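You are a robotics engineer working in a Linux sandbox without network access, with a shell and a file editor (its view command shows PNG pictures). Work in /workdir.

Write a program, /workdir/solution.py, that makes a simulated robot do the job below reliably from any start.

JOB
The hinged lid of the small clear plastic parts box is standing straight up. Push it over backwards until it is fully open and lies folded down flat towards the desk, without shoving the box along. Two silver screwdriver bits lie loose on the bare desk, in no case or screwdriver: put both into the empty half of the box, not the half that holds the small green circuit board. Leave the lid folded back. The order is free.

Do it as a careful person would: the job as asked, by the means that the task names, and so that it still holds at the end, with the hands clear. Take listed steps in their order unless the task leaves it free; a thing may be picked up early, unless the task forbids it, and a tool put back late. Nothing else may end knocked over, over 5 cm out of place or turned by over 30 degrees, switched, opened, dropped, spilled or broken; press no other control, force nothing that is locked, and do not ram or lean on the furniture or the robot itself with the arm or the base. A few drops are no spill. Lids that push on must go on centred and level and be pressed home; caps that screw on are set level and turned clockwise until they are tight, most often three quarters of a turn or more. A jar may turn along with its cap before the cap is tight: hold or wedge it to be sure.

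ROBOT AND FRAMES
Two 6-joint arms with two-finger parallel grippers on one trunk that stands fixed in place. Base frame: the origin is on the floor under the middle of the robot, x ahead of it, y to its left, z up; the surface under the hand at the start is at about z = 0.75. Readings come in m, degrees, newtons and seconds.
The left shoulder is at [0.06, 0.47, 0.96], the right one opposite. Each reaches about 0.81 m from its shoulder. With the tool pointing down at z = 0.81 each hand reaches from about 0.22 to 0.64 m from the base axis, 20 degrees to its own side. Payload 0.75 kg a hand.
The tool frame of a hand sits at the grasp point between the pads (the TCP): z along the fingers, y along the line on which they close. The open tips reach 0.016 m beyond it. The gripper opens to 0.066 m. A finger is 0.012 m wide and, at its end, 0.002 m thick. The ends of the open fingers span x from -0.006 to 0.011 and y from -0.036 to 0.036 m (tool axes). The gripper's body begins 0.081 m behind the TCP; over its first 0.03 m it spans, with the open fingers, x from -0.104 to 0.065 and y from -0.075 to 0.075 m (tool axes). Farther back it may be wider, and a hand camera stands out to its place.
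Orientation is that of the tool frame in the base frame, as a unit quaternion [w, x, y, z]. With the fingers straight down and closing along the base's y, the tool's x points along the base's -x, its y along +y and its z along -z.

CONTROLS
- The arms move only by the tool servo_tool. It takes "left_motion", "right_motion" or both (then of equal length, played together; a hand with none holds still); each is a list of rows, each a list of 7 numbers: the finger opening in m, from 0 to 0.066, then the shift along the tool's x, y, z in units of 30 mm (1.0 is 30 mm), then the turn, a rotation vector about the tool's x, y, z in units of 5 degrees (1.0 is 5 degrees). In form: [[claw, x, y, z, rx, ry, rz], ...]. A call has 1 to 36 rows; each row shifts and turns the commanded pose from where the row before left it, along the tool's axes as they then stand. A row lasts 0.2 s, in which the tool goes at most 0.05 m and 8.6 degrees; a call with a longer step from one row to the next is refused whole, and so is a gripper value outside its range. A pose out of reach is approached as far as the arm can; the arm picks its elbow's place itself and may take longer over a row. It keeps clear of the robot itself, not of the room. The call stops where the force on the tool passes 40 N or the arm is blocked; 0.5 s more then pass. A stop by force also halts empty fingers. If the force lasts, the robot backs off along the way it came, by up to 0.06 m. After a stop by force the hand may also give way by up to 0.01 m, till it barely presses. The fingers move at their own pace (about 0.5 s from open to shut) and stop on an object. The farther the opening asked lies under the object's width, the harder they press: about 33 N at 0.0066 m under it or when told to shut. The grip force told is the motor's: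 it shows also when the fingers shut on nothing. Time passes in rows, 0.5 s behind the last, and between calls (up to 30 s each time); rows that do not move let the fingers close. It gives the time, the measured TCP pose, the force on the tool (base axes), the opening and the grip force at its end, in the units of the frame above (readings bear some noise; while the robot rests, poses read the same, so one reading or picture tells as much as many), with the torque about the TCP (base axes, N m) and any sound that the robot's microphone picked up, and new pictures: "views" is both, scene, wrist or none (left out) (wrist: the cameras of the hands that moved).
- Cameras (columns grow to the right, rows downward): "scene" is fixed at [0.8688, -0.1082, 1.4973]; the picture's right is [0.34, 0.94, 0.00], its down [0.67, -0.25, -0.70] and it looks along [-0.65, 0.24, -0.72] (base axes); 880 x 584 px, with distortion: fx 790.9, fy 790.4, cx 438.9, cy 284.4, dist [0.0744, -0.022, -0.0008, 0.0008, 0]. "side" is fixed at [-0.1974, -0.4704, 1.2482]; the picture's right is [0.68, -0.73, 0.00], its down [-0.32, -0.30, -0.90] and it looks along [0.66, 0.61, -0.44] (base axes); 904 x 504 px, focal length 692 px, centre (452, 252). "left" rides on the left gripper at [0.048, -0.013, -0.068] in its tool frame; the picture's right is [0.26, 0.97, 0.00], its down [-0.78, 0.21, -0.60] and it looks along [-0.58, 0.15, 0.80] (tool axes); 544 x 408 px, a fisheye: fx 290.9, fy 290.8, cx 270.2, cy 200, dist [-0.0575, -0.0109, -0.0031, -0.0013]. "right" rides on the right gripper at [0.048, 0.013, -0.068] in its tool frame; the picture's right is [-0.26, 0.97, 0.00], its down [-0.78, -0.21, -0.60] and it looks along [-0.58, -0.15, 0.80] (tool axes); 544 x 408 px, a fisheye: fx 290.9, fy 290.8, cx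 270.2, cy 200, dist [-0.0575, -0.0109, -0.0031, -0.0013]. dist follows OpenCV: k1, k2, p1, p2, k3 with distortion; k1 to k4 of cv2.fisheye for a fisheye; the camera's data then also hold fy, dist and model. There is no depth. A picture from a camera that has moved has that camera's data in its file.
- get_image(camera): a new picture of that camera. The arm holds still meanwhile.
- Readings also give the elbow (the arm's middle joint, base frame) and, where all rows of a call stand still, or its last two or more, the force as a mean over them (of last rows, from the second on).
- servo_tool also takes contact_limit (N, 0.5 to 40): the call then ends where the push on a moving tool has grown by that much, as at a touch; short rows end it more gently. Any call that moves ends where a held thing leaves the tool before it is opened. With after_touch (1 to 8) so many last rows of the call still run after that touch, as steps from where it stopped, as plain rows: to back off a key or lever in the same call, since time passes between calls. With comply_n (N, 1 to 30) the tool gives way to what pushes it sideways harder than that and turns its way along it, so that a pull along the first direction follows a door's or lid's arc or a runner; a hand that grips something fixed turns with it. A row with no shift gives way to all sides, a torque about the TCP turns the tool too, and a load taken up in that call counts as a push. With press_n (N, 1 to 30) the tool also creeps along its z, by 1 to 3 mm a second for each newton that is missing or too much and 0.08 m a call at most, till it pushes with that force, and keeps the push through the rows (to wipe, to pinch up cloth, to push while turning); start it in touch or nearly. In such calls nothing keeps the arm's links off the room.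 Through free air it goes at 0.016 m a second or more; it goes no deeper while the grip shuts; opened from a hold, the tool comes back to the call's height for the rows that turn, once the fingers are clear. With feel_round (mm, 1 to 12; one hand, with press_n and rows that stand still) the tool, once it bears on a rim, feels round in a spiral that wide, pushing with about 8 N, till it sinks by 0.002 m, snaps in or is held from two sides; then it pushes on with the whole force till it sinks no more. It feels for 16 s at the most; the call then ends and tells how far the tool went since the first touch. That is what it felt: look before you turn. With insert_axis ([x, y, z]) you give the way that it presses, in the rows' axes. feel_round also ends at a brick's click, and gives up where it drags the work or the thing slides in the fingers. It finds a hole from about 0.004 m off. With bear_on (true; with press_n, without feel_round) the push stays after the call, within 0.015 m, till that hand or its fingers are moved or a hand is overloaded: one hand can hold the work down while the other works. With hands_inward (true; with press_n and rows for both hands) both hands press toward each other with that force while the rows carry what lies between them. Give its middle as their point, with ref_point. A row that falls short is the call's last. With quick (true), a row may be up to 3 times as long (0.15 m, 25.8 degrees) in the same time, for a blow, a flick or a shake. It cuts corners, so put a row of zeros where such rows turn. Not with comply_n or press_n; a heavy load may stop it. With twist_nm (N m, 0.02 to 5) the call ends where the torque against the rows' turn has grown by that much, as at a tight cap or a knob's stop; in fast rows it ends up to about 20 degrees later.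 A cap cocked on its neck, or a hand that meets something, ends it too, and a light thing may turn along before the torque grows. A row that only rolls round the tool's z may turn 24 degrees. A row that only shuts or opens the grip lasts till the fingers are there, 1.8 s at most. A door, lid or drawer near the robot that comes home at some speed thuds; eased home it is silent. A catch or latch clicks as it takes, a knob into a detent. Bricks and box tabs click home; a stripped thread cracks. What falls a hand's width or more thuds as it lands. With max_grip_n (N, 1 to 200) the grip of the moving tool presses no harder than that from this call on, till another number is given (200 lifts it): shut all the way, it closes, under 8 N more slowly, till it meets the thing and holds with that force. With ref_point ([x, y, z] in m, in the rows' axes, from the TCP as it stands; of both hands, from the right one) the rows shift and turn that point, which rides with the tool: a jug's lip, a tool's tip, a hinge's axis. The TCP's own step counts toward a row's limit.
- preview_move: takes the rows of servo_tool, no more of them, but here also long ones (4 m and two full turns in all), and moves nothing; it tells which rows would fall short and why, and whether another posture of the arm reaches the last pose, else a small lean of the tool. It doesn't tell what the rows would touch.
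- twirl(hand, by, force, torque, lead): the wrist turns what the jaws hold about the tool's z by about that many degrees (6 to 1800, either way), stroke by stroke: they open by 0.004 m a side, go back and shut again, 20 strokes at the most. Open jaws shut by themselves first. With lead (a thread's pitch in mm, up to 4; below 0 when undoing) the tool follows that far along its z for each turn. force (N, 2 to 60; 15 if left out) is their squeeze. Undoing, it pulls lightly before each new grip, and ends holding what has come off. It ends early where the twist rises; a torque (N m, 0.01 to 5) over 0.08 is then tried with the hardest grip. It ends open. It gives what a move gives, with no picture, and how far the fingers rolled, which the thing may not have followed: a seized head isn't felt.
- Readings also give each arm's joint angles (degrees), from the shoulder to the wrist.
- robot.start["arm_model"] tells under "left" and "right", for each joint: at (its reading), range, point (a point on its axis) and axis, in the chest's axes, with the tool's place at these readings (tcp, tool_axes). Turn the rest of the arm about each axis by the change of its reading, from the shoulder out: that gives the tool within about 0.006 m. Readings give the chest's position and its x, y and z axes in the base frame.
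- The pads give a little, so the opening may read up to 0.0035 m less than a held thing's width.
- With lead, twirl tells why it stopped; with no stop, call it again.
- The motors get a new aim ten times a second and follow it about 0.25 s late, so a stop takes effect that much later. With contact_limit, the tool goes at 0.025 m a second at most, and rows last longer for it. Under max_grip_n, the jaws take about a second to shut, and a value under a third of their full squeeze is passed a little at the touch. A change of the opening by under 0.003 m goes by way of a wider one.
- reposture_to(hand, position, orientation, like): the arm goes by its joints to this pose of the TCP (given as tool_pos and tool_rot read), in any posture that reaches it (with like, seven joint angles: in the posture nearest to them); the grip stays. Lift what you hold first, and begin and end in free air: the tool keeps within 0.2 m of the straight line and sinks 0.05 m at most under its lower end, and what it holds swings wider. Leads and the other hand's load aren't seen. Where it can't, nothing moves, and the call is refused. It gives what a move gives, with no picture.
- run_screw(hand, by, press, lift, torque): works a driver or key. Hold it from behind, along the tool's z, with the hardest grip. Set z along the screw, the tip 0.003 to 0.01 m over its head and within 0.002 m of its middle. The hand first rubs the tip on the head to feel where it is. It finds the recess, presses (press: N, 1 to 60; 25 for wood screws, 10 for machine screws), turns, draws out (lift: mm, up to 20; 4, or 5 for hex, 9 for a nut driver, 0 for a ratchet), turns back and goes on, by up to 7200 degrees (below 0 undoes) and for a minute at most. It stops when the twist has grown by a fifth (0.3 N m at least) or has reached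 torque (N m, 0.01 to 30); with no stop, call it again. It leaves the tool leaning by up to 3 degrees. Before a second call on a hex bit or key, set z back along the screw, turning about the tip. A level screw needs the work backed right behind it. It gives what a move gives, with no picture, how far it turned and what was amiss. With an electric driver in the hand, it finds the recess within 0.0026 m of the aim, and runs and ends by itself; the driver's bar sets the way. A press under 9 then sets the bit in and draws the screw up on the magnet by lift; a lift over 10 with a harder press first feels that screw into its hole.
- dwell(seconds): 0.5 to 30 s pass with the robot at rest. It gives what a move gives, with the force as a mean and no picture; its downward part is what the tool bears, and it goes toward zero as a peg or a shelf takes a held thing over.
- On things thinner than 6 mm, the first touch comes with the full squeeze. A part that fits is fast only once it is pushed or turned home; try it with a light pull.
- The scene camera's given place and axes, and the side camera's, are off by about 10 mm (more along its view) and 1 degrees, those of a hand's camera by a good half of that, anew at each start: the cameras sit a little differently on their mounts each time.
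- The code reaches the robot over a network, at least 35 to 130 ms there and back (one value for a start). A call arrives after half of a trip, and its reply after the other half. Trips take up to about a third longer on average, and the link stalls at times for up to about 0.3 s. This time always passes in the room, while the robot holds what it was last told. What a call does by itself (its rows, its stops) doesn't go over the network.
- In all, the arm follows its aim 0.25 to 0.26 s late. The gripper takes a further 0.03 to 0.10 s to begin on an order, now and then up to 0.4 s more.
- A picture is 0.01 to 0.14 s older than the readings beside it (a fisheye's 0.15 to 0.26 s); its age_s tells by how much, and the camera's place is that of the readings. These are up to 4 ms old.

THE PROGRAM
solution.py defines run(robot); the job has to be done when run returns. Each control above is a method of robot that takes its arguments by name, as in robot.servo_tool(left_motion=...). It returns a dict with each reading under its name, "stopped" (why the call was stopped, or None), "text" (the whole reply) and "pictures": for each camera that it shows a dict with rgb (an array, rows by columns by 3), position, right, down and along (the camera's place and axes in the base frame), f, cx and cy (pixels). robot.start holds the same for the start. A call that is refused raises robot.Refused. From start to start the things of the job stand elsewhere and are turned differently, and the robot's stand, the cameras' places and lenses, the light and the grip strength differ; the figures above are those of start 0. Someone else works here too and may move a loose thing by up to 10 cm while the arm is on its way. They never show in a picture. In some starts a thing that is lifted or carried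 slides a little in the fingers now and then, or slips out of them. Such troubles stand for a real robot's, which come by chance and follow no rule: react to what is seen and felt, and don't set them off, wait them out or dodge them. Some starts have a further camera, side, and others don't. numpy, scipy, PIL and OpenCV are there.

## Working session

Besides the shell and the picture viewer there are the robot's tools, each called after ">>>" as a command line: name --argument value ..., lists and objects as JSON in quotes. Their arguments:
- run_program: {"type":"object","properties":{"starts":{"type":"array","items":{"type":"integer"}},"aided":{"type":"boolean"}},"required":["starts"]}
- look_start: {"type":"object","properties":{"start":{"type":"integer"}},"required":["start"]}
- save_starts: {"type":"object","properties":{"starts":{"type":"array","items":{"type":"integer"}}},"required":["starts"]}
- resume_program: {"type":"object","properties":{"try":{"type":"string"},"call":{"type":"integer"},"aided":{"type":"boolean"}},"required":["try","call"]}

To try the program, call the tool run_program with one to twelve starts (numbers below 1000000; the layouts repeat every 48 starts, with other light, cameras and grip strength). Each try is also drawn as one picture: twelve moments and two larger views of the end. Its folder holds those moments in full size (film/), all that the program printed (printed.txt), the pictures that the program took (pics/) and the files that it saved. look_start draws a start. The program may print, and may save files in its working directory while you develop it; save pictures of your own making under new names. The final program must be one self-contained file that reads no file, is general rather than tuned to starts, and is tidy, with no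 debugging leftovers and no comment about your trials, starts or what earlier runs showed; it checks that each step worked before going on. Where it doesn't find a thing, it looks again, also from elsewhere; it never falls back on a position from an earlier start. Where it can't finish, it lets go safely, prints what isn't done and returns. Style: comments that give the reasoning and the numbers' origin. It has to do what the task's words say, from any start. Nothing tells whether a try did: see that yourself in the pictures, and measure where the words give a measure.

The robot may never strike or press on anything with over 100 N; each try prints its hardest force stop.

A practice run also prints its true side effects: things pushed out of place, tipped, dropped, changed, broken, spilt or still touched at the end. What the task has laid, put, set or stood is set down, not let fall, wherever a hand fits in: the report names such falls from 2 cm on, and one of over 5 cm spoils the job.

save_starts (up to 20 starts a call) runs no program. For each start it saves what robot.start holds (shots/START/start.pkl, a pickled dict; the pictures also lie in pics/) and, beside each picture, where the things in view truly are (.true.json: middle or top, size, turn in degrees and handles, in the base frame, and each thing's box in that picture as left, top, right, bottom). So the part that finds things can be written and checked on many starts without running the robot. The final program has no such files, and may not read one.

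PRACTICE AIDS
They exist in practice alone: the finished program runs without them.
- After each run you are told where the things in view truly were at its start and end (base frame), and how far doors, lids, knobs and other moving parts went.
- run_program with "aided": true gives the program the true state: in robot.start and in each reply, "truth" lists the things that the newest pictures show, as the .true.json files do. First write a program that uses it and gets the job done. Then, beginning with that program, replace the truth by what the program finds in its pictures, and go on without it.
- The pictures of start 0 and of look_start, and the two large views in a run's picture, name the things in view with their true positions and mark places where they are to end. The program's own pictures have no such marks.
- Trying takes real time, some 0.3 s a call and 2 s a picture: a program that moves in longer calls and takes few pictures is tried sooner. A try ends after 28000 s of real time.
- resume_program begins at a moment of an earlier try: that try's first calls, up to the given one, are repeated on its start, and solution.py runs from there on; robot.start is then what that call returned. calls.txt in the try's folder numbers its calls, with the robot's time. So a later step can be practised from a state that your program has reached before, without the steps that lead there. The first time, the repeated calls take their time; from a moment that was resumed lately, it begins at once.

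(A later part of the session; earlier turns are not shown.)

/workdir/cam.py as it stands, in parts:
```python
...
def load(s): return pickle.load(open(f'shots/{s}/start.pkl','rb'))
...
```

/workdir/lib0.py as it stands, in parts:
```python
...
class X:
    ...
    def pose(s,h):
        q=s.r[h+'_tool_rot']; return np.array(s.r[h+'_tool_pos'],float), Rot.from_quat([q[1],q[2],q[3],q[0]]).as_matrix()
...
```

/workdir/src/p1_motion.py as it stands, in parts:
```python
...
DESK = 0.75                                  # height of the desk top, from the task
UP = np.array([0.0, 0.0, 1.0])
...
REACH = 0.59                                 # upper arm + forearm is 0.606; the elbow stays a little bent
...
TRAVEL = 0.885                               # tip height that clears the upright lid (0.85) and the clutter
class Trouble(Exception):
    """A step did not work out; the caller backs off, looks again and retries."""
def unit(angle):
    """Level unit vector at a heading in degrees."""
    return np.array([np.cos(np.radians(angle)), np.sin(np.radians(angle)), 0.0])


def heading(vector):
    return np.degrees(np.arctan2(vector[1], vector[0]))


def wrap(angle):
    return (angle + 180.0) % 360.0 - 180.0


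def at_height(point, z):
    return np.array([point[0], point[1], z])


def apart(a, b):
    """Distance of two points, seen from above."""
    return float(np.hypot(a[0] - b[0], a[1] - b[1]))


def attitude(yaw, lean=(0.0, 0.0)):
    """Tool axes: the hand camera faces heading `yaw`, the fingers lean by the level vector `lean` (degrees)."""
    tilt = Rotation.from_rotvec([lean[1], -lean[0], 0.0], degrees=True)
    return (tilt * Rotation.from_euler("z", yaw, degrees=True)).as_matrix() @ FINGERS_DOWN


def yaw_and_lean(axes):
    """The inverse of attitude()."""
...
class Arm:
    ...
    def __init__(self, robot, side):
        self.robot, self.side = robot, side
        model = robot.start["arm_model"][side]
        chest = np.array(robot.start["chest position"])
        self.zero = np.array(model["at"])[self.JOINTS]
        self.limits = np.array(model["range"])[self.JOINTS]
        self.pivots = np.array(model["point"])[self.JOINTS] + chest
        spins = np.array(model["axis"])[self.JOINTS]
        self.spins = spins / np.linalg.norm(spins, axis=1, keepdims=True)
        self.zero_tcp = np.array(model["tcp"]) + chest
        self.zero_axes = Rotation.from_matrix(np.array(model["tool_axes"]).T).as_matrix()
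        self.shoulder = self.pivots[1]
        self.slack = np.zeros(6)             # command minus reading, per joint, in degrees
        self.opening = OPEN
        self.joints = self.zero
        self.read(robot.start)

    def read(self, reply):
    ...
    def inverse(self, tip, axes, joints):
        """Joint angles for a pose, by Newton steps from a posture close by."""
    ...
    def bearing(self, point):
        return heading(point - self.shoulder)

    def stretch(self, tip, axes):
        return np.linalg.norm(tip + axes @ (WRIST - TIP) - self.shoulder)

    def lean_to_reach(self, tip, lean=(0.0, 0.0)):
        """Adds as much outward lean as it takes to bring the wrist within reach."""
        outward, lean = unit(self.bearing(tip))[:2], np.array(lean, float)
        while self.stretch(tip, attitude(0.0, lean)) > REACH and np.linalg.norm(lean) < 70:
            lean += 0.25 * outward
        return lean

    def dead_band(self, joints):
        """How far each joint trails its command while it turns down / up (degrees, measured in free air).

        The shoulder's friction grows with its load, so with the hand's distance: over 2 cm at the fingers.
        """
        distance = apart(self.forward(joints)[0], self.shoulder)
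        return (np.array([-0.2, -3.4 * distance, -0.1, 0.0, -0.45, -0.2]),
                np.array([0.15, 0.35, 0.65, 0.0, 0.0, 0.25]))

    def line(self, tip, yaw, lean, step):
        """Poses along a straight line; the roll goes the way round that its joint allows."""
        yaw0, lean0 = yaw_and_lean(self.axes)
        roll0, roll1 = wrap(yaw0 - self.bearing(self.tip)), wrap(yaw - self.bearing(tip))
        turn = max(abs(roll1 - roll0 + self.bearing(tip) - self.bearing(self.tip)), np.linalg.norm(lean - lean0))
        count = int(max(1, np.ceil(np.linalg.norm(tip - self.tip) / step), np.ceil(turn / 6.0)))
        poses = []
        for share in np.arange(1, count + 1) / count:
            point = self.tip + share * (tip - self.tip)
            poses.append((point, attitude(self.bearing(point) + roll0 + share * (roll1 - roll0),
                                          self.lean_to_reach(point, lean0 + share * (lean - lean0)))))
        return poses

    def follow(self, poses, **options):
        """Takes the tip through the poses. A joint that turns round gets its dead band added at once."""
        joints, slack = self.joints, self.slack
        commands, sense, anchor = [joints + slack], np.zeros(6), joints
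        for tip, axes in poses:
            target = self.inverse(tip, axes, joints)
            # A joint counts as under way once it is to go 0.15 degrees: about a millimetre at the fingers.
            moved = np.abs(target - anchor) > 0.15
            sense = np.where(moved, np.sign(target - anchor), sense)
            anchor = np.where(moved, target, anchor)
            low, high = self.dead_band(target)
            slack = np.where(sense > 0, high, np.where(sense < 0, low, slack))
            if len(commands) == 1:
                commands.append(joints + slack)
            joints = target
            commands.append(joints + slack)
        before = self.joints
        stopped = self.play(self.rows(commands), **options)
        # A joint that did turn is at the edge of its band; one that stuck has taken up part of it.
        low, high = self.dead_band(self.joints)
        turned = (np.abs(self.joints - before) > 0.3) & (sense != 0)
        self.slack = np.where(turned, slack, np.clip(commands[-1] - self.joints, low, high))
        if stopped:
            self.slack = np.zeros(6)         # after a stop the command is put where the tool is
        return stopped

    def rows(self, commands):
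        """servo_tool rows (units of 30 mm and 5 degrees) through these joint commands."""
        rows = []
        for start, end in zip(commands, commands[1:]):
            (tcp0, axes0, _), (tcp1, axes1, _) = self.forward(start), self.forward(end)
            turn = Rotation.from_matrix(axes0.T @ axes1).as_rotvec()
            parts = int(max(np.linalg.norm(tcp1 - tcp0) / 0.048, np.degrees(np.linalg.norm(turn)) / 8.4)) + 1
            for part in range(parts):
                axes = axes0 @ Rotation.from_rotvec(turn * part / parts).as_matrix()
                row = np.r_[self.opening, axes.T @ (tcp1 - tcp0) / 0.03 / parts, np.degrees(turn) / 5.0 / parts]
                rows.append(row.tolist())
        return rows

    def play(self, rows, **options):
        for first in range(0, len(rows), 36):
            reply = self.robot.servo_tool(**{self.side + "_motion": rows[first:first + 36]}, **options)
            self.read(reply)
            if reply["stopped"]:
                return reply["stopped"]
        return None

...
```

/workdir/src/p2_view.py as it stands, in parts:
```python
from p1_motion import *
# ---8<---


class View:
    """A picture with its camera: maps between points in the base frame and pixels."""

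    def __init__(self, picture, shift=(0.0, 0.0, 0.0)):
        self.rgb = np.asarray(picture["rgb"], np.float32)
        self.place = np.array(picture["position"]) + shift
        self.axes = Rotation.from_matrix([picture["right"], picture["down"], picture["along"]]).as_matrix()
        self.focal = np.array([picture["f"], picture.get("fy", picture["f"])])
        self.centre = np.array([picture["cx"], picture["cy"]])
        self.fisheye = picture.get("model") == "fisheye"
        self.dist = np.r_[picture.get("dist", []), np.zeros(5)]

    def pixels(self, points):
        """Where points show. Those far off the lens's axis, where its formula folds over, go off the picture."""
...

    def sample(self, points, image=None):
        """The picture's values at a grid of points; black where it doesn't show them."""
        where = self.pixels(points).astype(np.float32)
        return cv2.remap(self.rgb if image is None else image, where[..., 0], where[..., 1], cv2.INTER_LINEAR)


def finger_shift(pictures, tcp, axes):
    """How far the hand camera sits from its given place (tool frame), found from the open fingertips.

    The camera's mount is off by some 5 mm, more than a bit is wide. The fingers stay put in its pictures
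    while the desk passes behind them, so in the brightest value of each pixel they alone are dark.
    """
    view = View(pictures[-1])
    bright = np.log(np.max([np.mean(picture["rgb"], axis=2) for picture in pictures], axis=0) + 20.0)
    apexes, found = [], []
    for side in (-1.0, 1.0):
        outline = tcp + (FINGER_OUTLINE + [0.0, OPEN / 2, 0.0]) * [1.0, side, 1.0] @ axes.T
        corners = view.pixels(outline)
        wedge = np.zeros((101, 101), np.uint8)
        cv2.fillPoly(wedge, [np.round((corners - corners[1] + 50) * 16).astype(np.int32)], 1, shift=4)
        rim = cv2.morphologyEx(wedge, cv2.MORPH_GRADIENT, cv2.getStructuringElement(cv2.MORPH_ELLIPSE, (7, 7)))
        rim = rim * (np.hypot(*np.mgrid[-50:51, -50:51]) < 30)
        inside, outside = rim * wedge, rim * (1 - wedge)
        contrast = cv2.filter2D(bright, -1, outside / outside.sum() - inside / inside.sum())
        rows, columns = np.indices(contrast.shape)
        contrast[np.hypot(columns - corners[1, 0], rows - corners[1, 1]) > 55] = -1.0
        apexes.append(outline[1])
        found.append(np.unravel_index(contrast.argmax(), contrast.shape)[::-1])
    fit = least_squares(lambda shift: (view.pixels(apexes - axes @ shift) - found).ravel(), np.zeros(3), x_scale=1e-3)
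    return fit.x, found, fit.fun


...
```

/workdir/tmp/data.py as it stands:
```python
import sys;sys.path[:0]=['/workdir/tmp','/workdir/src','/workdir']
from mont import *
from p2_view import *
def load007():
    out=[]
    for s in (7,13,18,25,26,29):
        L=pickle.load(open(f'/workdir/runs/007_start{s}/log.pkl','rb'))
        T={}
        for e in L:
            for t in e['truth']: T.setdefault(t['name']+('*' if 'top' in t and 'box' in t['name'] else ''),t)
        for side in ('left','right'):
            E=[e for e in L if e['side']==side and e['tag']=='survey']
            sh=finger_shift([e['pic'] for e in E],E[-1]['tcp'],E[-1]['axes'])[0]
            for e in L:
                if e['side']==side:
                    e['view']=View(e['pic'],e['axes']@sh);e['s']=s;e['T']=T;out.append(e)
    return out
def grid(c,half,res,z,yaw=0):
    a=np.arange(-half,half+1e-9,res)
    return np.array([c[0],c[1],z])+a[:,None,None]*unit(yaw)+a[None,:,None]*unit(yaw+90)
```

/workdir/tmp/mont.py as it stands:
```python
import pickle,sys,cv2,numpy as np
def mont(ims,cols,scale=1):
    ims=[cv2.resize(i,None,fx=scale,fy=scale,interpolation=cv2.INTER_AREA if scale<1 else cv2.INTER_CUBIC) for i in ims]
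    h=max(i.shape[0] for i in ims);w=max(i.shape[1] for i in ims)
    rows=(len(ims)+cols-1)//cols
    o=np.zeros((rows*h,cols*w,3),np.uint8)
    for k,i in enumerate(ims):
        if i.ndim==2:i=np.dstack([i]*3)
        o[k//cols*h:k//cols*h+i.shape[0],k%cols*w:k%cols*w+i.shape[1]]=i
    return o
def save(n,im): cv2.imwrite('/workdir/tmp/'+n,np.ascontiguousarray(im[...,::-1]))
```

View /workdir/tmp/a.png

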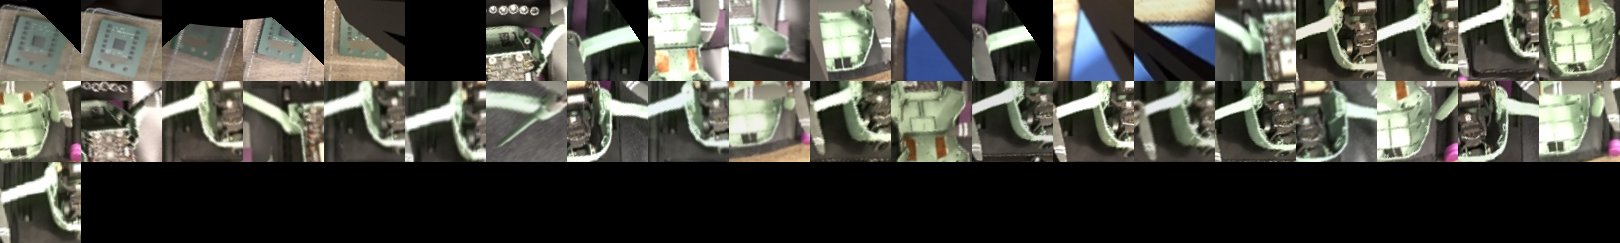

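```bash
cd /workdir && python - <<'E'
s=open('src/p2_view.py').read()
a=s.index('\n\nFINGER_OUTLINE');s=s[:a]+''
s=s.replace('''# ---8<---

''','''# ---8<---

# Outline of a fingertip as the hand camera sees it: outer edge, near corner, far corner, inner edge (tool frame).
FINGER_OUTLINE = np.array([[0.0155, 0.009, -0.009], [0.008, 0.0, 0.016], [-0.002, 0.0, 0.016],
                           [-0.0115, 0.0025, -0.009]])

''')
s=s.replace('''        self.dist = np.r_[picture.get("dist", []), np.zeros(5)]
''','''        self.dist = np.r_[picture.get("dist", []), np.zeros(5)]
        self.layers = colours(self.rgb)
''')
s=s.replace('''    def sample(self, points, image=None):
        """The picture's values at a grid of points; black where it doesn't show them."""
        where = self.pixels(points).astype(np.float32)
        return cv2.remap(self.rgb if image is None else image, where[..., 0], where[..., 1], cv2.INTER_LINEAR)
''','''    def sample(self, points, image=None):
        """The layers' (or another image's) values at a grid of points; zero where the picture doesn't show them."""
        where = self.pixels(points).astype(np.float32)
        return cv2.remap(self.layers if image is None else image, where[..., 0], where[..., 1], cv2.INTER_LINEAR)

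    def field(self, z):
        """A 1 mm grid over the part of the desk that this camera shows sharply enough."""
        if not self.fisheye:
            return grid(BENCH_MIDDLE, BENCH_HALF, 0.001, z)
        height = self.place[2] - z
        return grid(self.place + 0.8 * height * self.axes[2], (0.85 * height + 0.02,) * 2, 0.001, z)

    def at_level(self, point, z):
        """Where the line of sight to a point crosses the height z."""
        return self.place + (point - self.place) * (z - self.place[2]) / (point[2] - self.place[2])
''')
s=s.replace('''class View:''','''def grid(centre, half, step, z, yaw=0.0):
    """Level grid of points; its rows follow one another along heading `yaw`, its columns to the left of that."""
    along, across = (np.arange(-round(size / step), round(size / step) + 1) * step for size in half)
    return at_height(centre, z) + along[:, None, None] * unit(yaw) + across[None, :, None] * unit(yaw + 90)


def colours(rgb):
    """Four layers: how much greyer than the desk a pixel is, how much greener, whether it is bare wood, how bright.

    Ratios of the channels don't change with light and shade, and taking them against the desk's own removes
    the camera's colour cast. In log(red / blue), steel is 0.15 to 0.3 greyer than the wood.
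    """
    red, green, blue = np.log(rgb + 6.0).transpose(2, 0, 1)
    warm, yellow = red - blue, green - blue
    clipped = rgb > 250
    brown = (warm > 0.15) & (yellow > 0.35 * warm) & (yellow < 0.95 * warm) & (green > np.log(70)) & ~clipped[..., 0]
    desk_warm, desk_yellow = (np.median(warm[brown]), np.median(yellow[brown])) if brown.sum() > 500 else (0.45, 0.27)
    less_warm, less_yellow = desk_warm - warm, desk_yellow - yellow
    # Under the lamp red clips first: then green against blue tells (0.6 as strongly); after green, only white does.
    grey = np.where(clipped[..., 0], np.minimum(less_warm, less_yellow / 0.6), less_warm)
    grey[clipped[..., 1] & ~clipped[..., 2]] = 0.0
    greenness = np.where(clipped[..., 0], 0.0, less_warm - less_yellow)
    grey, greenness = (cv2.GaussianBlur(layer, (0, 0), 0.7) for layer in (grey, greenness))
    wood = (np.abs(grey) < 0.15) & (np.abs(greenness) < 0.1) & (green > np.log(45))
    return np.dstack([grey, greenness, wood, rgb.mean(axis=2)]).astype(np.float32)


class View:''')
s=s.replace('''# Outline of a fingertip''','''BENCH_MIDDLE, BENCH_HALF = np.array([0.47, 0.0, DESK]), (0.32, 0.6)      # all of the desk that a hand can get to

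# Outline of a fingertip''')
s=s.replace('''    return fit.x, found, fit.fun
''','''    # The mount is off by 6 mm or so along each axis; four times that, or a poor fit, means the tips weren't seen.
    return fit.x if np.abs(fit.x).max() < 0.025 and np.abs(fit.fun).max() < 4.0 else None
''')
open('src/p2_view.py','w').write(s)
E
cat > src/p3_find.py <<'E'
from p2_view import *
from collections import namedtuple
# ---8<---

BIT_Z = DESK + 0.002                         # a bit is a 4 mm hexagon, 26 mm long
BOARD_Z = DESK + 0.005                       # the board measures 44 by 48 mm
FLOOR_Z = DESK + 0.002                       # the box measures 126 by 74 by 22 mm
HINGE_Z = DESK + 0.023
BOX_HALF, BOX_DEPTH, LID_LENGTH = 0.063, 0.075, 0.077
LID_UP, LID_FLAT = 95.0, 170.0               # degrees from shut; the hinge stops at 170

Bit = namedtuple("Bit", "place axis quality")


class Box:
    """The box's own frame: u along the hinge towards the empty half, v backwards, from the hinge's middle."""

    def __init__(self, board, yaw):
        self.board, self.yaw = board, yaw
        self.u, self.v = unit(yaw), unit(yaw + 90)
        self.hinge = at_height(board + 0.031 * self.u + 0.038 * self.v, HINGE_Z)
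        self.empty_half = self.point(0.03, -0.038, FLOOR_Z)

    def point(self, u, v, z):
        return at_height(self.hinge + u * self.u + v * self.v, z)

    def local(self, points):
        return np.moveaxis((points - self.hinge) @ np.array([self.u, self.v, UP]).T, -1, 0)

    def along_lid(self, angle):
        return -np.cos(np.radians(angle)) * self.v + np.sin(np.radians(angle)) * UP

    def outside(self, points, u_range=(-BOX_HALF, BOX_HALF), v_range=(-BOX_DEPTH, 0.0)):
        """Distance, seen from above, from a rectangle of this frame (the box's body); negative inside it."""
        u, v, _ = self.local(points)
        du, dv = (np.maximum(low - x, x - high) for x, (low, high) in ((u, u_range), (v, v_range)))
        return np.hypot(np.maximum(du, 0), np.maximum(dv, 0)) + np.minimum(np.maximum(du, dv), 0)

    def from_lid(self, points, angle):
        offsets, along = points - self.hinge, self.along_lid(angle)
        nearest = (np.clip(offsets @ self.u, -BOX_HALF, BOX_HALF)[..., None] * self.u
                   + np.clip(offsets @ along, 0.0, LID_LENGTH)[..., None] * along)
        return np.linalg.norm(offsets - nearest, axis=-1)

    def from_walls(self, points):
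        """Distance from the walls and the divider."""
        level = np.minimum(np.abs(self.outside(points)), self.outside(points, (0.0, 0.0)))
        return np.hypot(level, np.maximum(points[..., 2] - HINGE_Z, 0.0))

    def hides(self, view, point, margin):
        """Whether the line of sight to a point on the desk runs through the box, whose hinges look like bits."""
        return min(self.outside(view.at_level(point, z)) for z in np.linspace(BIT_Z, HINGE_Z, 4)) < margin


def find_box(view):
    """The box, placed by its green board, or None. The plastic itself hardly shows."""
    points = view.field(BOARD_Z)
    _, greenness, _, brightness = view.sample(points).transpose(2, 0, 1)
    best, best_fill = None, 0.92             # green parts of the drone fill less of their bounding rectangle
    for level in (0.12, 0.18, 0.26):         # glare and the clear lid wash the green out, from 0.6 down to 0.25
        mask = ((greenness > level) & (brightness > 25)).astype(np.uint8)
        mask = cv2.morphologyEx(mask, cv2.MORPH_OPEN, np.ones((3, 3)))
        for contour in cv2.findContours(mask, cv2.RETR_EXTERNAL, cv2.CHAIN_APPROX_SIMPLE)[0]:
            (column, row), size, angle = cv2.minAreaRect(contour)
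            if min(size) < 38 or max(size) > 55:
                continue
            place = points[0, 0] + [row * 0.001, column * 0.001, 0.0]
            patch = view.sample(grid(place, (0.03, 0.03), 0.001, BOARD_Z, -angle))[..., 1]
            board, border = patch[10:-10, 10:-10], np.r_[patch[0], patch[-1], patch[:, 0], patch[:, -1]]
            # The end with the holes and the amber tape is the least green, and points at the empty half.
            ends = [board[-15:, 8:-8].mean(), board[8:-8, -15:].mean(), board[:15, 8:-8].mean(), board[8:-8, :15].mean()]
            green = np.percentile(board, 75)
            fill = cv2.contourArea(cv2.convexHull(contour)) / np.prod(size)
            if fill > best_fill and np.median(border) < 0.3 * green and np.diff(np.sort(ends))[0] > 0.12 * green:
                best, best_fill = Box(place, wrap(90 * np.argmin(ends) - angle)), fill
    return best


def grey_excess(layers):
    """How much greyer than its surroundings each point of a 1 mm grid is."""
    grey = np.where(layers[..., 3] < 1, 0.4, layers[..., 0])
    ground = cv2.medianBlur(np.clip(grey * 250 + 100, 0, 255).astype(np.uint8), 21) / 250.0 - 0.4
    return cv2.GaussianBlur(grey - np.minimum(ground, 0.15), (0, 0), 0.8)


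def find_bits(view):
    """Steel-grey strips of a bit's size with bare wood all round, the clearest first."""
    points = view.field(BIT_Z)
    layers = view.sample(points)
    excess, found = grey_excess(layers), []
    for level in (0.04, 0.06, 0.09, 0.13, 0.18):
        _, labels, boxes, _ = cv2.connectedComponentsWithStats((excess > level).astype(np.uint8))
        for label in np.flatnonzero((boxes[:, 4] > 35) & (boxes[:, 2:4].max(axis=1) < 37)):
            left, top, wide, high = boxes[label, :4]
            window = np.s_[max(top - 8, 0):top + high + 8, max(left - 8, 0):left + wide + 8]
            blob = labels[window] == label
            gap = cv2.distanceTransform((~blob).astype(np.uint8), cv2.DIST_L2, 3)
            ring = (gap > 2.5) & (gap < 7)
            spots, near = points[window][blob], layers[window]
            axis = np.linalg.eigh(np.cov(spots[:, :2].T))[1][:, 1]
            length = np.ptp(spots[:, :2] @ axis) * 1000 + 1
            width = blob.sum() / length
            peak, clutter = np.percentile(excess[window][blob], 90), np.percentile(excess[window][ring], 95)
            # Sizes count at about half the peak. Black things are grey too, but far darker than the wood.
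            if (0.25 < level / peak < 0.62 and 17 < length < 34 and width < 7 and clutter < 0.45 * peak
                    and near[ring, 2].mean() > 0.85 and near[blob, 3].mean() > 0.72 * near[ring, 3].mean()):
                quality = min(peak, 0.22) - 2.5 * max(clutter, 0) - 0.006 * abs(length - 26) - 0.02 * max(width - 5, 0)
                found.append(Bit(spots.mean(axis=0), heading(axis), quality))
    bits = []
    for bit in sorted(found, key=lambda bit: -bit.quality):
        if bit.quality > 0.02 and all(apart(bit.place, other.place) > 0.008 for other in bits):
            bits.append(bit)
    return bits


def loose_bits(view, box):
    """The bits that lie on the desk, outside the box; the box is taken from this same picture if it shows it."""
    here = find_box(view)
    return [bit for bit in find_bits(view) if not (here or box).hides(view, bit.place, 0.007 if here else 0.015)]
E
cat > src/p4_plan.py <<'E'
from p3_find import *
from scipy.ndimage import binary_opening, distance_transform_edt, gaussian_filter1d, map_coordinates
from scipy.sparse import coo_matrix
from scipy.sparse.csgraph import dijkstra
# ---8<---

TALL = DESK + 0.1                            # things other than bare wood are taken to be this high
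CARRY = DESK + 0.04                          # over the box's walls, yet a bit that slips has not far to fall
FARTHEST = 0.685                             # from the shoulder, with the fingers leaning by 26 degrees

Pose = namedtuple("Pose", "tip yaw lean cost")


def hand_points(opening):
    """Points on the underside of the hand, from the middle of the fingertips (tool frame, from its outline)."""
    points = []
    for back in (0.0, 0.01, 0.02, 0.032, 0.045, 0.056, 0.068, 0.082):        # the fingers widen over 68 mm
        share = min(back / 0.068, 1.0)
        for x in np.linspace(-0.005 - 0.026 * share, 0.005 + 0.02 * share, 3):
            points += [[x, side * (opening / 2 + 0.002 + 0.025 * share), -back] for side in (-1, 1)]
    for xs, ys, back in ((np.linspace(-0.035, 0.03, 5), np.linspace(-0.075, 0.075, 9), 0.097),      # rail
                         (np.linspace(0.04, 0.065, 3), np.linspace(-0.025, 0.025, 3), 0.084),       # hand camera
                         (np.linspace(-0.107, -0.05, 4), np.linspace(-0.025, 0.025, 3), 0.111)):    # housing opposite
        points += [[x, y, -back] for x in xs for y in ys]
    return np.array(points)


class Desk:
    """Where the desk is bare, as the distance of each spot from the nearest thing other than the box."""

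    STEP = 0.005

    def __init__(self, views, box):
        self.points = grid(BENCH_MIDDLE, BENCH_HALF, self.STEP, DESK)
        bare = box.outside(self.points) < 0.012
        for view in views:
            near = np.linalg.norm(self.points - view.place, axis=-1) < 0.38
            bare |= binary_opening((view.sample(self.points)[..., 2] > 0.5) & near, np.ones((3, 3)))
        things = binary_opening(~bare, np.ones((3, 3)))      # what is under 15 mm wide is flat: bits, leads
        self.gaps = (distance_transform_edt(~things) - distance_transform_edt(things)) * self.STEP

    def gap(self, points):
        cells = (points[..., :2] - self.points[0, 0, :2]) / self.STEP
        return map_coordinates(self.gaps, np.moveaxis(cells, -1, 0), order=1, mode="nearest")

    def risk(self, points):
        """Cost of having the hand's points low over or beside things of unknown height."""
        beside, above = 0.03 - self.gap(points), TALL + 0.015 - points[..., 2]
        return (np.clip(np.minimum(beside, above), 0.0, 0.05).max() / 0.015) ** 2

    def way(self, arm, start, end, box, lid):
        """A way to carry a bit, and whether it may be taken low.

        It keeps over bare wood and off the lid and the board's half, so that a bit that slips can be picked up again.
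        """
        points = self.points[::2, ::2]
        gaps = np.minimum(self.gaps[::2, ::2], box.from_lid(points + (CARRY + 0.02 - DESK) * UP, lid) + 0.05 * (lid > 150))
        shunned = np.minimum(box.outside(points, u_range=(-BOX_HALF, 0.0)),
                             box.outside(points, v_range=(0.0, LID_LENGTH * (lid > 150))))
        beyond = np.linalg.norm((points - arm.shoulder)[..., :2], axis=-1) > FARTHEST
        cost = (1 + (np.clip(0.06 - gaps, 0, 0.06) / 0.012) ** 2 + (np.clip(0.03 - shunned, 0, 0.03) / 0.008) ** 2
                + 500 * beyond).ravel()
        flat = points.reshape(-1, 3)
        index = np.arange(len(flat)).reshape(points.shape[:2])
        pairs = np.hstack([[a.ravel(), b.ravel()] for a, b in (
            (index[1:], index[:-1]), (index[:, 1:], index[:, :-1]),
            (index[1:, 1:], index[:-1, :-1]), (index[1:, :-1], index[:-1, 1:]))])
        weights = cost[pairs].sum(axis=0) * np.linalg.norm(flat[pairs[0]] - flat[pairs[1]], axis=1)
        first, last = (np.linalg.norm((flat - point)[:, :2], axis=1).argmin() for point in (start, end))
        _, towards = dijkstra(coo_matrix((weights, pairs), shape=(len(flat),) * 2), directed=False, indices=last,
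                              return_predecessors=True)
        cells = [first]
        while cells[-1] != last:
            cells.append(towards[cells[-1]])
        way = gaussian_filter1d(flat[cells], 1.5, axis=0, mode="nearest")[2:-2:2]
        return list(way) + [end], gaps.ravel()[cells].min() > 0.008


def best_pose(arm, options, opening, desk, clearance):
    """The cheapest of the options that the arm reaches and that keeps clear of the box, or None.

    clearance(points) is the distance from the box's parts. The hand is truly up to 6 degrees from where it is
    read, so what is needed grows with the distance from the fingertips: 3 mm there, 12 mm at the rail.
    """
    outline, rated = hand_points(opening), []
    needed = 0.003 + 0.075 * np.linalg.norm(outline, axis=1)
    for option in options:
        axes = attitude(option.yaw, option.lean)
        if arm.stretch(option.tip, axes) > REACH or abs(wrap(option.yaw - arm.bearing(option.tip))) > 160:
            continue
        points = option.tip + outline @ axes.T
        spare = (clearance(points) / needed).min()
        if spare > 1.0:
            cost = option.cost + desk.risk(points) + 4 * max(2.5 - spare, 0.0) ** 2
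            rated.append(option._replace(cost=cost))
    for option in sorted(rated, key=lambda option: option.cost):
        if arm.joints_allow(option.tip, option.lean):
            return option
    return None


def leans(yaw, pitches, rolls):
    """(lean, pitch, roll) for the fingers tilted along the hand's heading and across it."""
    return [((pitch * unit(yaw) + roll * unit(yaw + 90))[:2], pitch, roll) for pitch in pitches for roll in rolls]


def plan_grasp(arm, bit, desk, box, lid):
    """A tilt along the bit is harmless, and the pads turn a bit that lies askew; a tilt across it lifts one finger."""
    options = [Pose(at_height(bit.place, DESK), yaw, lean, (skew / 22) ** 2 + (pitch / 14) ** 2 + (roll / 4) ** 2)
               for skew in range(-45, 46, 15) for yaw in (bit.axis + skew, bit.axis + skew + 180)
               for lean, pitch, roll in leans(yaw, range(-25, 26, 5), range(-12, 13, 4))]
    return best_pose(arm, options, 0.024, desk, lambda points: np.minimum(box.from_lid(points, lid), box.from_walls(points)))


def plan_place(arm, desk, box, lid, taken):
    """In the empty half, beside what lies there. Facing across the hinge keeps the board in the hand's view."""
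    options = []
    for u in (0.024, 0.03, 0.036):
        for v in (-0.047, -0.038, -0.029):
            tip = box.point(u, v, FLOOR_Z + 0.004)
            crowding = sum((max(0.02 - apart(tip, other), 0.0) / 0.007) ** 2 for other in taken)
            for yaw in (box.yaw + 90, box.yaw - 90):
                options += [Pose(tip, yaw, lean, crowding + (pitch / 14) ** 2 + (roll / 14) ** 2)
                            for lean, pitch, roll in leans(yaw, range(-24, 25, 4), range(-24, 25, 4))
                            if np.hypot(pitch, roll) < 27]
    return best_pose(arm, options, 0.011, desk, lambda points: np.minimum(box.from_lid(points, lid), box.from_walls(points)))


def plan_stopover(giver, taker, start, desk, box):
    """A bare spot out of the lid's way that both arms reach; the bit is laid pointing at the taker's shoulder."""
    points = desk.points.reshape(-1, 3)
    room = np.minimum(desk.gaps.ravel(), box.outside(points, v_range=(-BOX_DEPTH, LID_LENGTH)) - 0.01)
    giving, taking = (np.linalg.norm((points - arm.shoulder)[:, :2], axis=1) for arm in (giver, taker))
    cost = ((np.clip(0.07 - room, 0, None) / 0.01) ** 2 + (np.clip(giving - 0.6, 0, None) / 0.04) ** 2
            + (np.clip(taking - 0.58, 0, None) / 0.03) ** 2 + np.linalg.norm(points - start, axis=1) / 0.1)
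    cost[(room < 0.025) | (giving > FARTHEST - 0.01) | (taking > FARTHEST - 0.02)] = np.inf
    if not np.isfinite(cost.min()):
        return None
    tip = at_height(points[cost.argmin()], DESK + 0.003)
    options = [Pose(tip, yaw, lean, (pitch / 14) ** 2 + (roll / 14) ** 2)
               for yaw in (taker.bearing(tip), taker.bearing(tip) + 180)
               for lean, pitch, roll in leans(yaw, range(-27, 28, 3), range(-27, 28, 3))]
    return best_pose(giver, options, 0.011, desk, box.from_walls)
E
python - <<'E'
s=open('/workdir/src/p1_motion.py').read()
s=s.replace('''        self.joints = self.zero
        self.read(robot.start)
''','''        self.mount = None                    # the hand camera's offset from its given place, once measured
        self.joints = self.zero
        self.read(robot.start)
''')
s=s.replace('''    def dead_band(self, joints):''','''    def joints_allow(self, tip, lean):
        """Whether the joints before the roll stay 4 degrees inside their ranges at this pose."""
        joints = self.inverse(tip, attitude(self.bearing(tip), lean), np.r_[self.joints[:5], 0.0])[:5]
        return bool(np.all((joints > self.limits[:5, 0] + 4) & (joints < self.limits[:5, 1] - 4)))

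    def dead_band(self, joints):''')
a=s.index('    def line(self');b=s.index('    def follow(')
s=s[:a]+'''    def line(self, tips, yaw, lean, step):
        """Poses along straight lines through the points; the roll goes the way round that its joint allows."""
        yaw0, lean0 = yaw_and_lean(self.axes)
        corners = np.vstack([self.tip, tips])
        lengths = np.r_[0.0, np.cumsum(np.linalg.norm(np.diff(corners, axis=0), axis=1) + 1e-9)]
        bearing0, bearing1 = self.bearing(corners[0]), self.bearing(corners[-1])
        roll0, roll1 = wrap(yaw0 - bearing0), wrap(yaw - bearing1)
        turn = max(abs(roll1 - roll0 + bearing1 - bearing0), np.linalg.norm(lean - lean0))
        count = int(max(1, np.ceil(lengths[-1] / step), np.ceil(turn / 6.0)))
        poses = []
        for share in np.arange(1, count + 1) / count:
            point = np.array([np.interp(share * lengths[-1], lengths, axis) for axis in corners.T])
            poses.append((point, attitude(self.bearing(point) + roll0 + share * (roll1 - roll0),
                                          self.lean_to_reach(point, lean0 + share * (lean - lean0)))))
        return poses

'''+s[b:]
s=s.replace('''    def follow(self, poses, **options):''','''    def follow(self, poses, pressing=False):''')
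a=s.index('        before = self.joints');b=s.index('    def rows(')
s=s[:a]+'''        before = self.joints
        self.play(self.rows(commands))
        # A joint that did turn is at the edge of its band; one that stuck has taken up part of it.
        # Against the desk the command runs on beyond the band, and that has to be taken back later.
        low, high = self.dead_band(self.joints)
        turned = (np.abs(self.joints - before) > 0.3) & (sense != 0)
        lead = commands[-1] - self.joints
        self.slack = lead if pressing else np.where(turned, slack, np.clip(lead, low, high))

    def relax(self):
        """Puts each command in the middle of its dead band: the hand stays where it is, and presses on nothing."""
        middle = np.mean(self.dead_band(self.joints), axis=0)
        self.play(self.rows([self.joints + self.slack, self.joints + middle]))
        self.slack = middle

'''+s[b:]
a=s.index('    def play(')
s=s[:a]+'''    def play(self, rows):
        rows = rows + [[self.opening, 0, 0, 0, 0, 0, 0]]     # the arm is 0.25 s late: let it settle
        for first in range(0, len(rows), 36):
            reply = self.robot.servo_tool(**{self.side + "_motion": rows[first:first + 36]})
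            self.read(reply)
            if reply["stopped"]:
                self.slack = np.zeros(6)     # after a stop the command is put where the tool is
                raise Trouble(f"the {self.side} arm stopped: {reply['stopped']}")

    def move(self, tip, yaw=None, lean=None, step=0.025, via=(), within=None):
        """Straight moves of the tip; with `within` (m) the end is corrected till the readings are that close."""
        yaw_now, lean_now = yaw_and_lean(self.axes)
        yaw = yaw_now if yaw is None else yaw
        lean = lean_now if lean is None else np.array(lean, float)
        self.follow(self.line([*via, tip], yaw, lean, step))
        for _ in range(3):
            if within is None or np.linalg.norm(self.tip - tip) < within:
                break
            self.follow(self.line([tip], yaw, lean, step))

    def rise(self, z=TRAVEL):
        if self.tip[2] < z - 0.012:
            self.move(at_height(self.tip, z), via=[self.tip + 0.01 * UP], step=0.012)

    def travel(self, tip, yaw, lean=(0.0, 0.0)):
        """Up out of the clutter first, then across."""
        self.rise()
        self.move(tip, yaw, lean)

    def grip(self, opening):
        self.opening = opening
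        self.play([[opening, 0, 0, 0, 0, 0, 0]])

    def holds(self):
        """Shut on a 4 mm bit the fingers read over 3 mm, shut on nothing under 0.5 mm."""
        return self.opening == 0.0 and 0.0015 < self.width < 0.008

    def park(self):
        """High up on its own side, out of the other arm's way."""
        spot = np.array([0.33, np.sign(self.shoulder[1]) * 0.36, 0.98])
        if np.linalg.norm(self.tip - spot) > 0.03:
            self.travel(spot, 0.0)

    def picture(self):
        return self.robot.get_image(camera=self.side)["pictures"][self.side]
'''
open('/workdir/src/p1_motion.py','w').write(s)
E
sed -i 's/sh=finger_shift(\(.*\))\[0\]/sh=finger_shift(\1)/' tmp/data.py; sed -i '/^def grid/,$d' tmp/data.py
python - <<'E'
import pickle,numpy as np
d=pickle.load(open('/workdir/shots/0/start.pkl','rb'));print(d['arm_model']['right']['range'],d['arm_model']['left']['range'])
T={}
for s in (13,26,7):
  for e in pickle.load(open(f'/workdir/runs/007_start{s}/log.pkl','rb')):
    for t in e['truth']:
        if s!=7 or t['name'] not in T: T.setdefault(t['name'],t)
for n in ('soldering station','alcohol dispenser','solder spool','soldering iron stand','soldering iron','tool roll','camera drone','thick screwdriver','eject pin','bit extension bar','antistatic brush'):
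    t=T.get(n)
    if t: print(n,t.get('centre'),t.get('size'),t.get('yaw'),t.get('foot_top_z'))
E
```

```text
[[-175.0, 175.0], [-104.0, 70.0], [0.0, 0.0], [2.0, 178.0], [-175.0, 175.0], [-105.0, 126.0], [-175.0, 175.0]] [[-175.0, 175.0], [-104.0, 70.0], [0.0, 0.0], [2.0, 178.0], [-175.0, 175.0], [-105.0, 126.0], [-175.0, 175.0]]
soldering station [0.385, -0.3, 0.796] [0.11, 0.12, 0.092] 90.0 [0.75, 0.842]
alcohol dispenser [0.7, -0.045, 0.792] [0.058, 0.058, 0.084] 90.0 [0.75, 0.834]
solder spool [0.62, -0.105, 0.762] [0.052, 0.052, 0.024] -90.0 [0.75, 0.774]
soldering iron stand [0.571, -0.222, 0.777] [0.052, 0.188, 0.055] -90.0 [0.75, 0.805]
soldering iron [0.578, -0.223, 0.787] [0.014, 0.178, 0.014] -90.0 [0.779, 0.794]
camera drone [0.387, 0.345, 0.789] [0.071, 0.14, 0.04] -87.0 [0.769, 0.81]
thick screwdriver [0.548, 0.132, 0.757] [0.016, 0.016, 0.119] -162.0 [0.748, 0.767]
eject pin [0.504, 0.235, 0.751] [0.003, 0.003, 0.033] 77.0 [0.75, 0.753]
bit extension bar [0.424, 0.167, 0.76] [0.006, 0.006, 0.062] -61.0 [0.756, 0.763]
antistatic brush [0.59, 0.093, 0.758] [0.012, 0.155, 0.017] -1.0 [0.75, 0.767]
```

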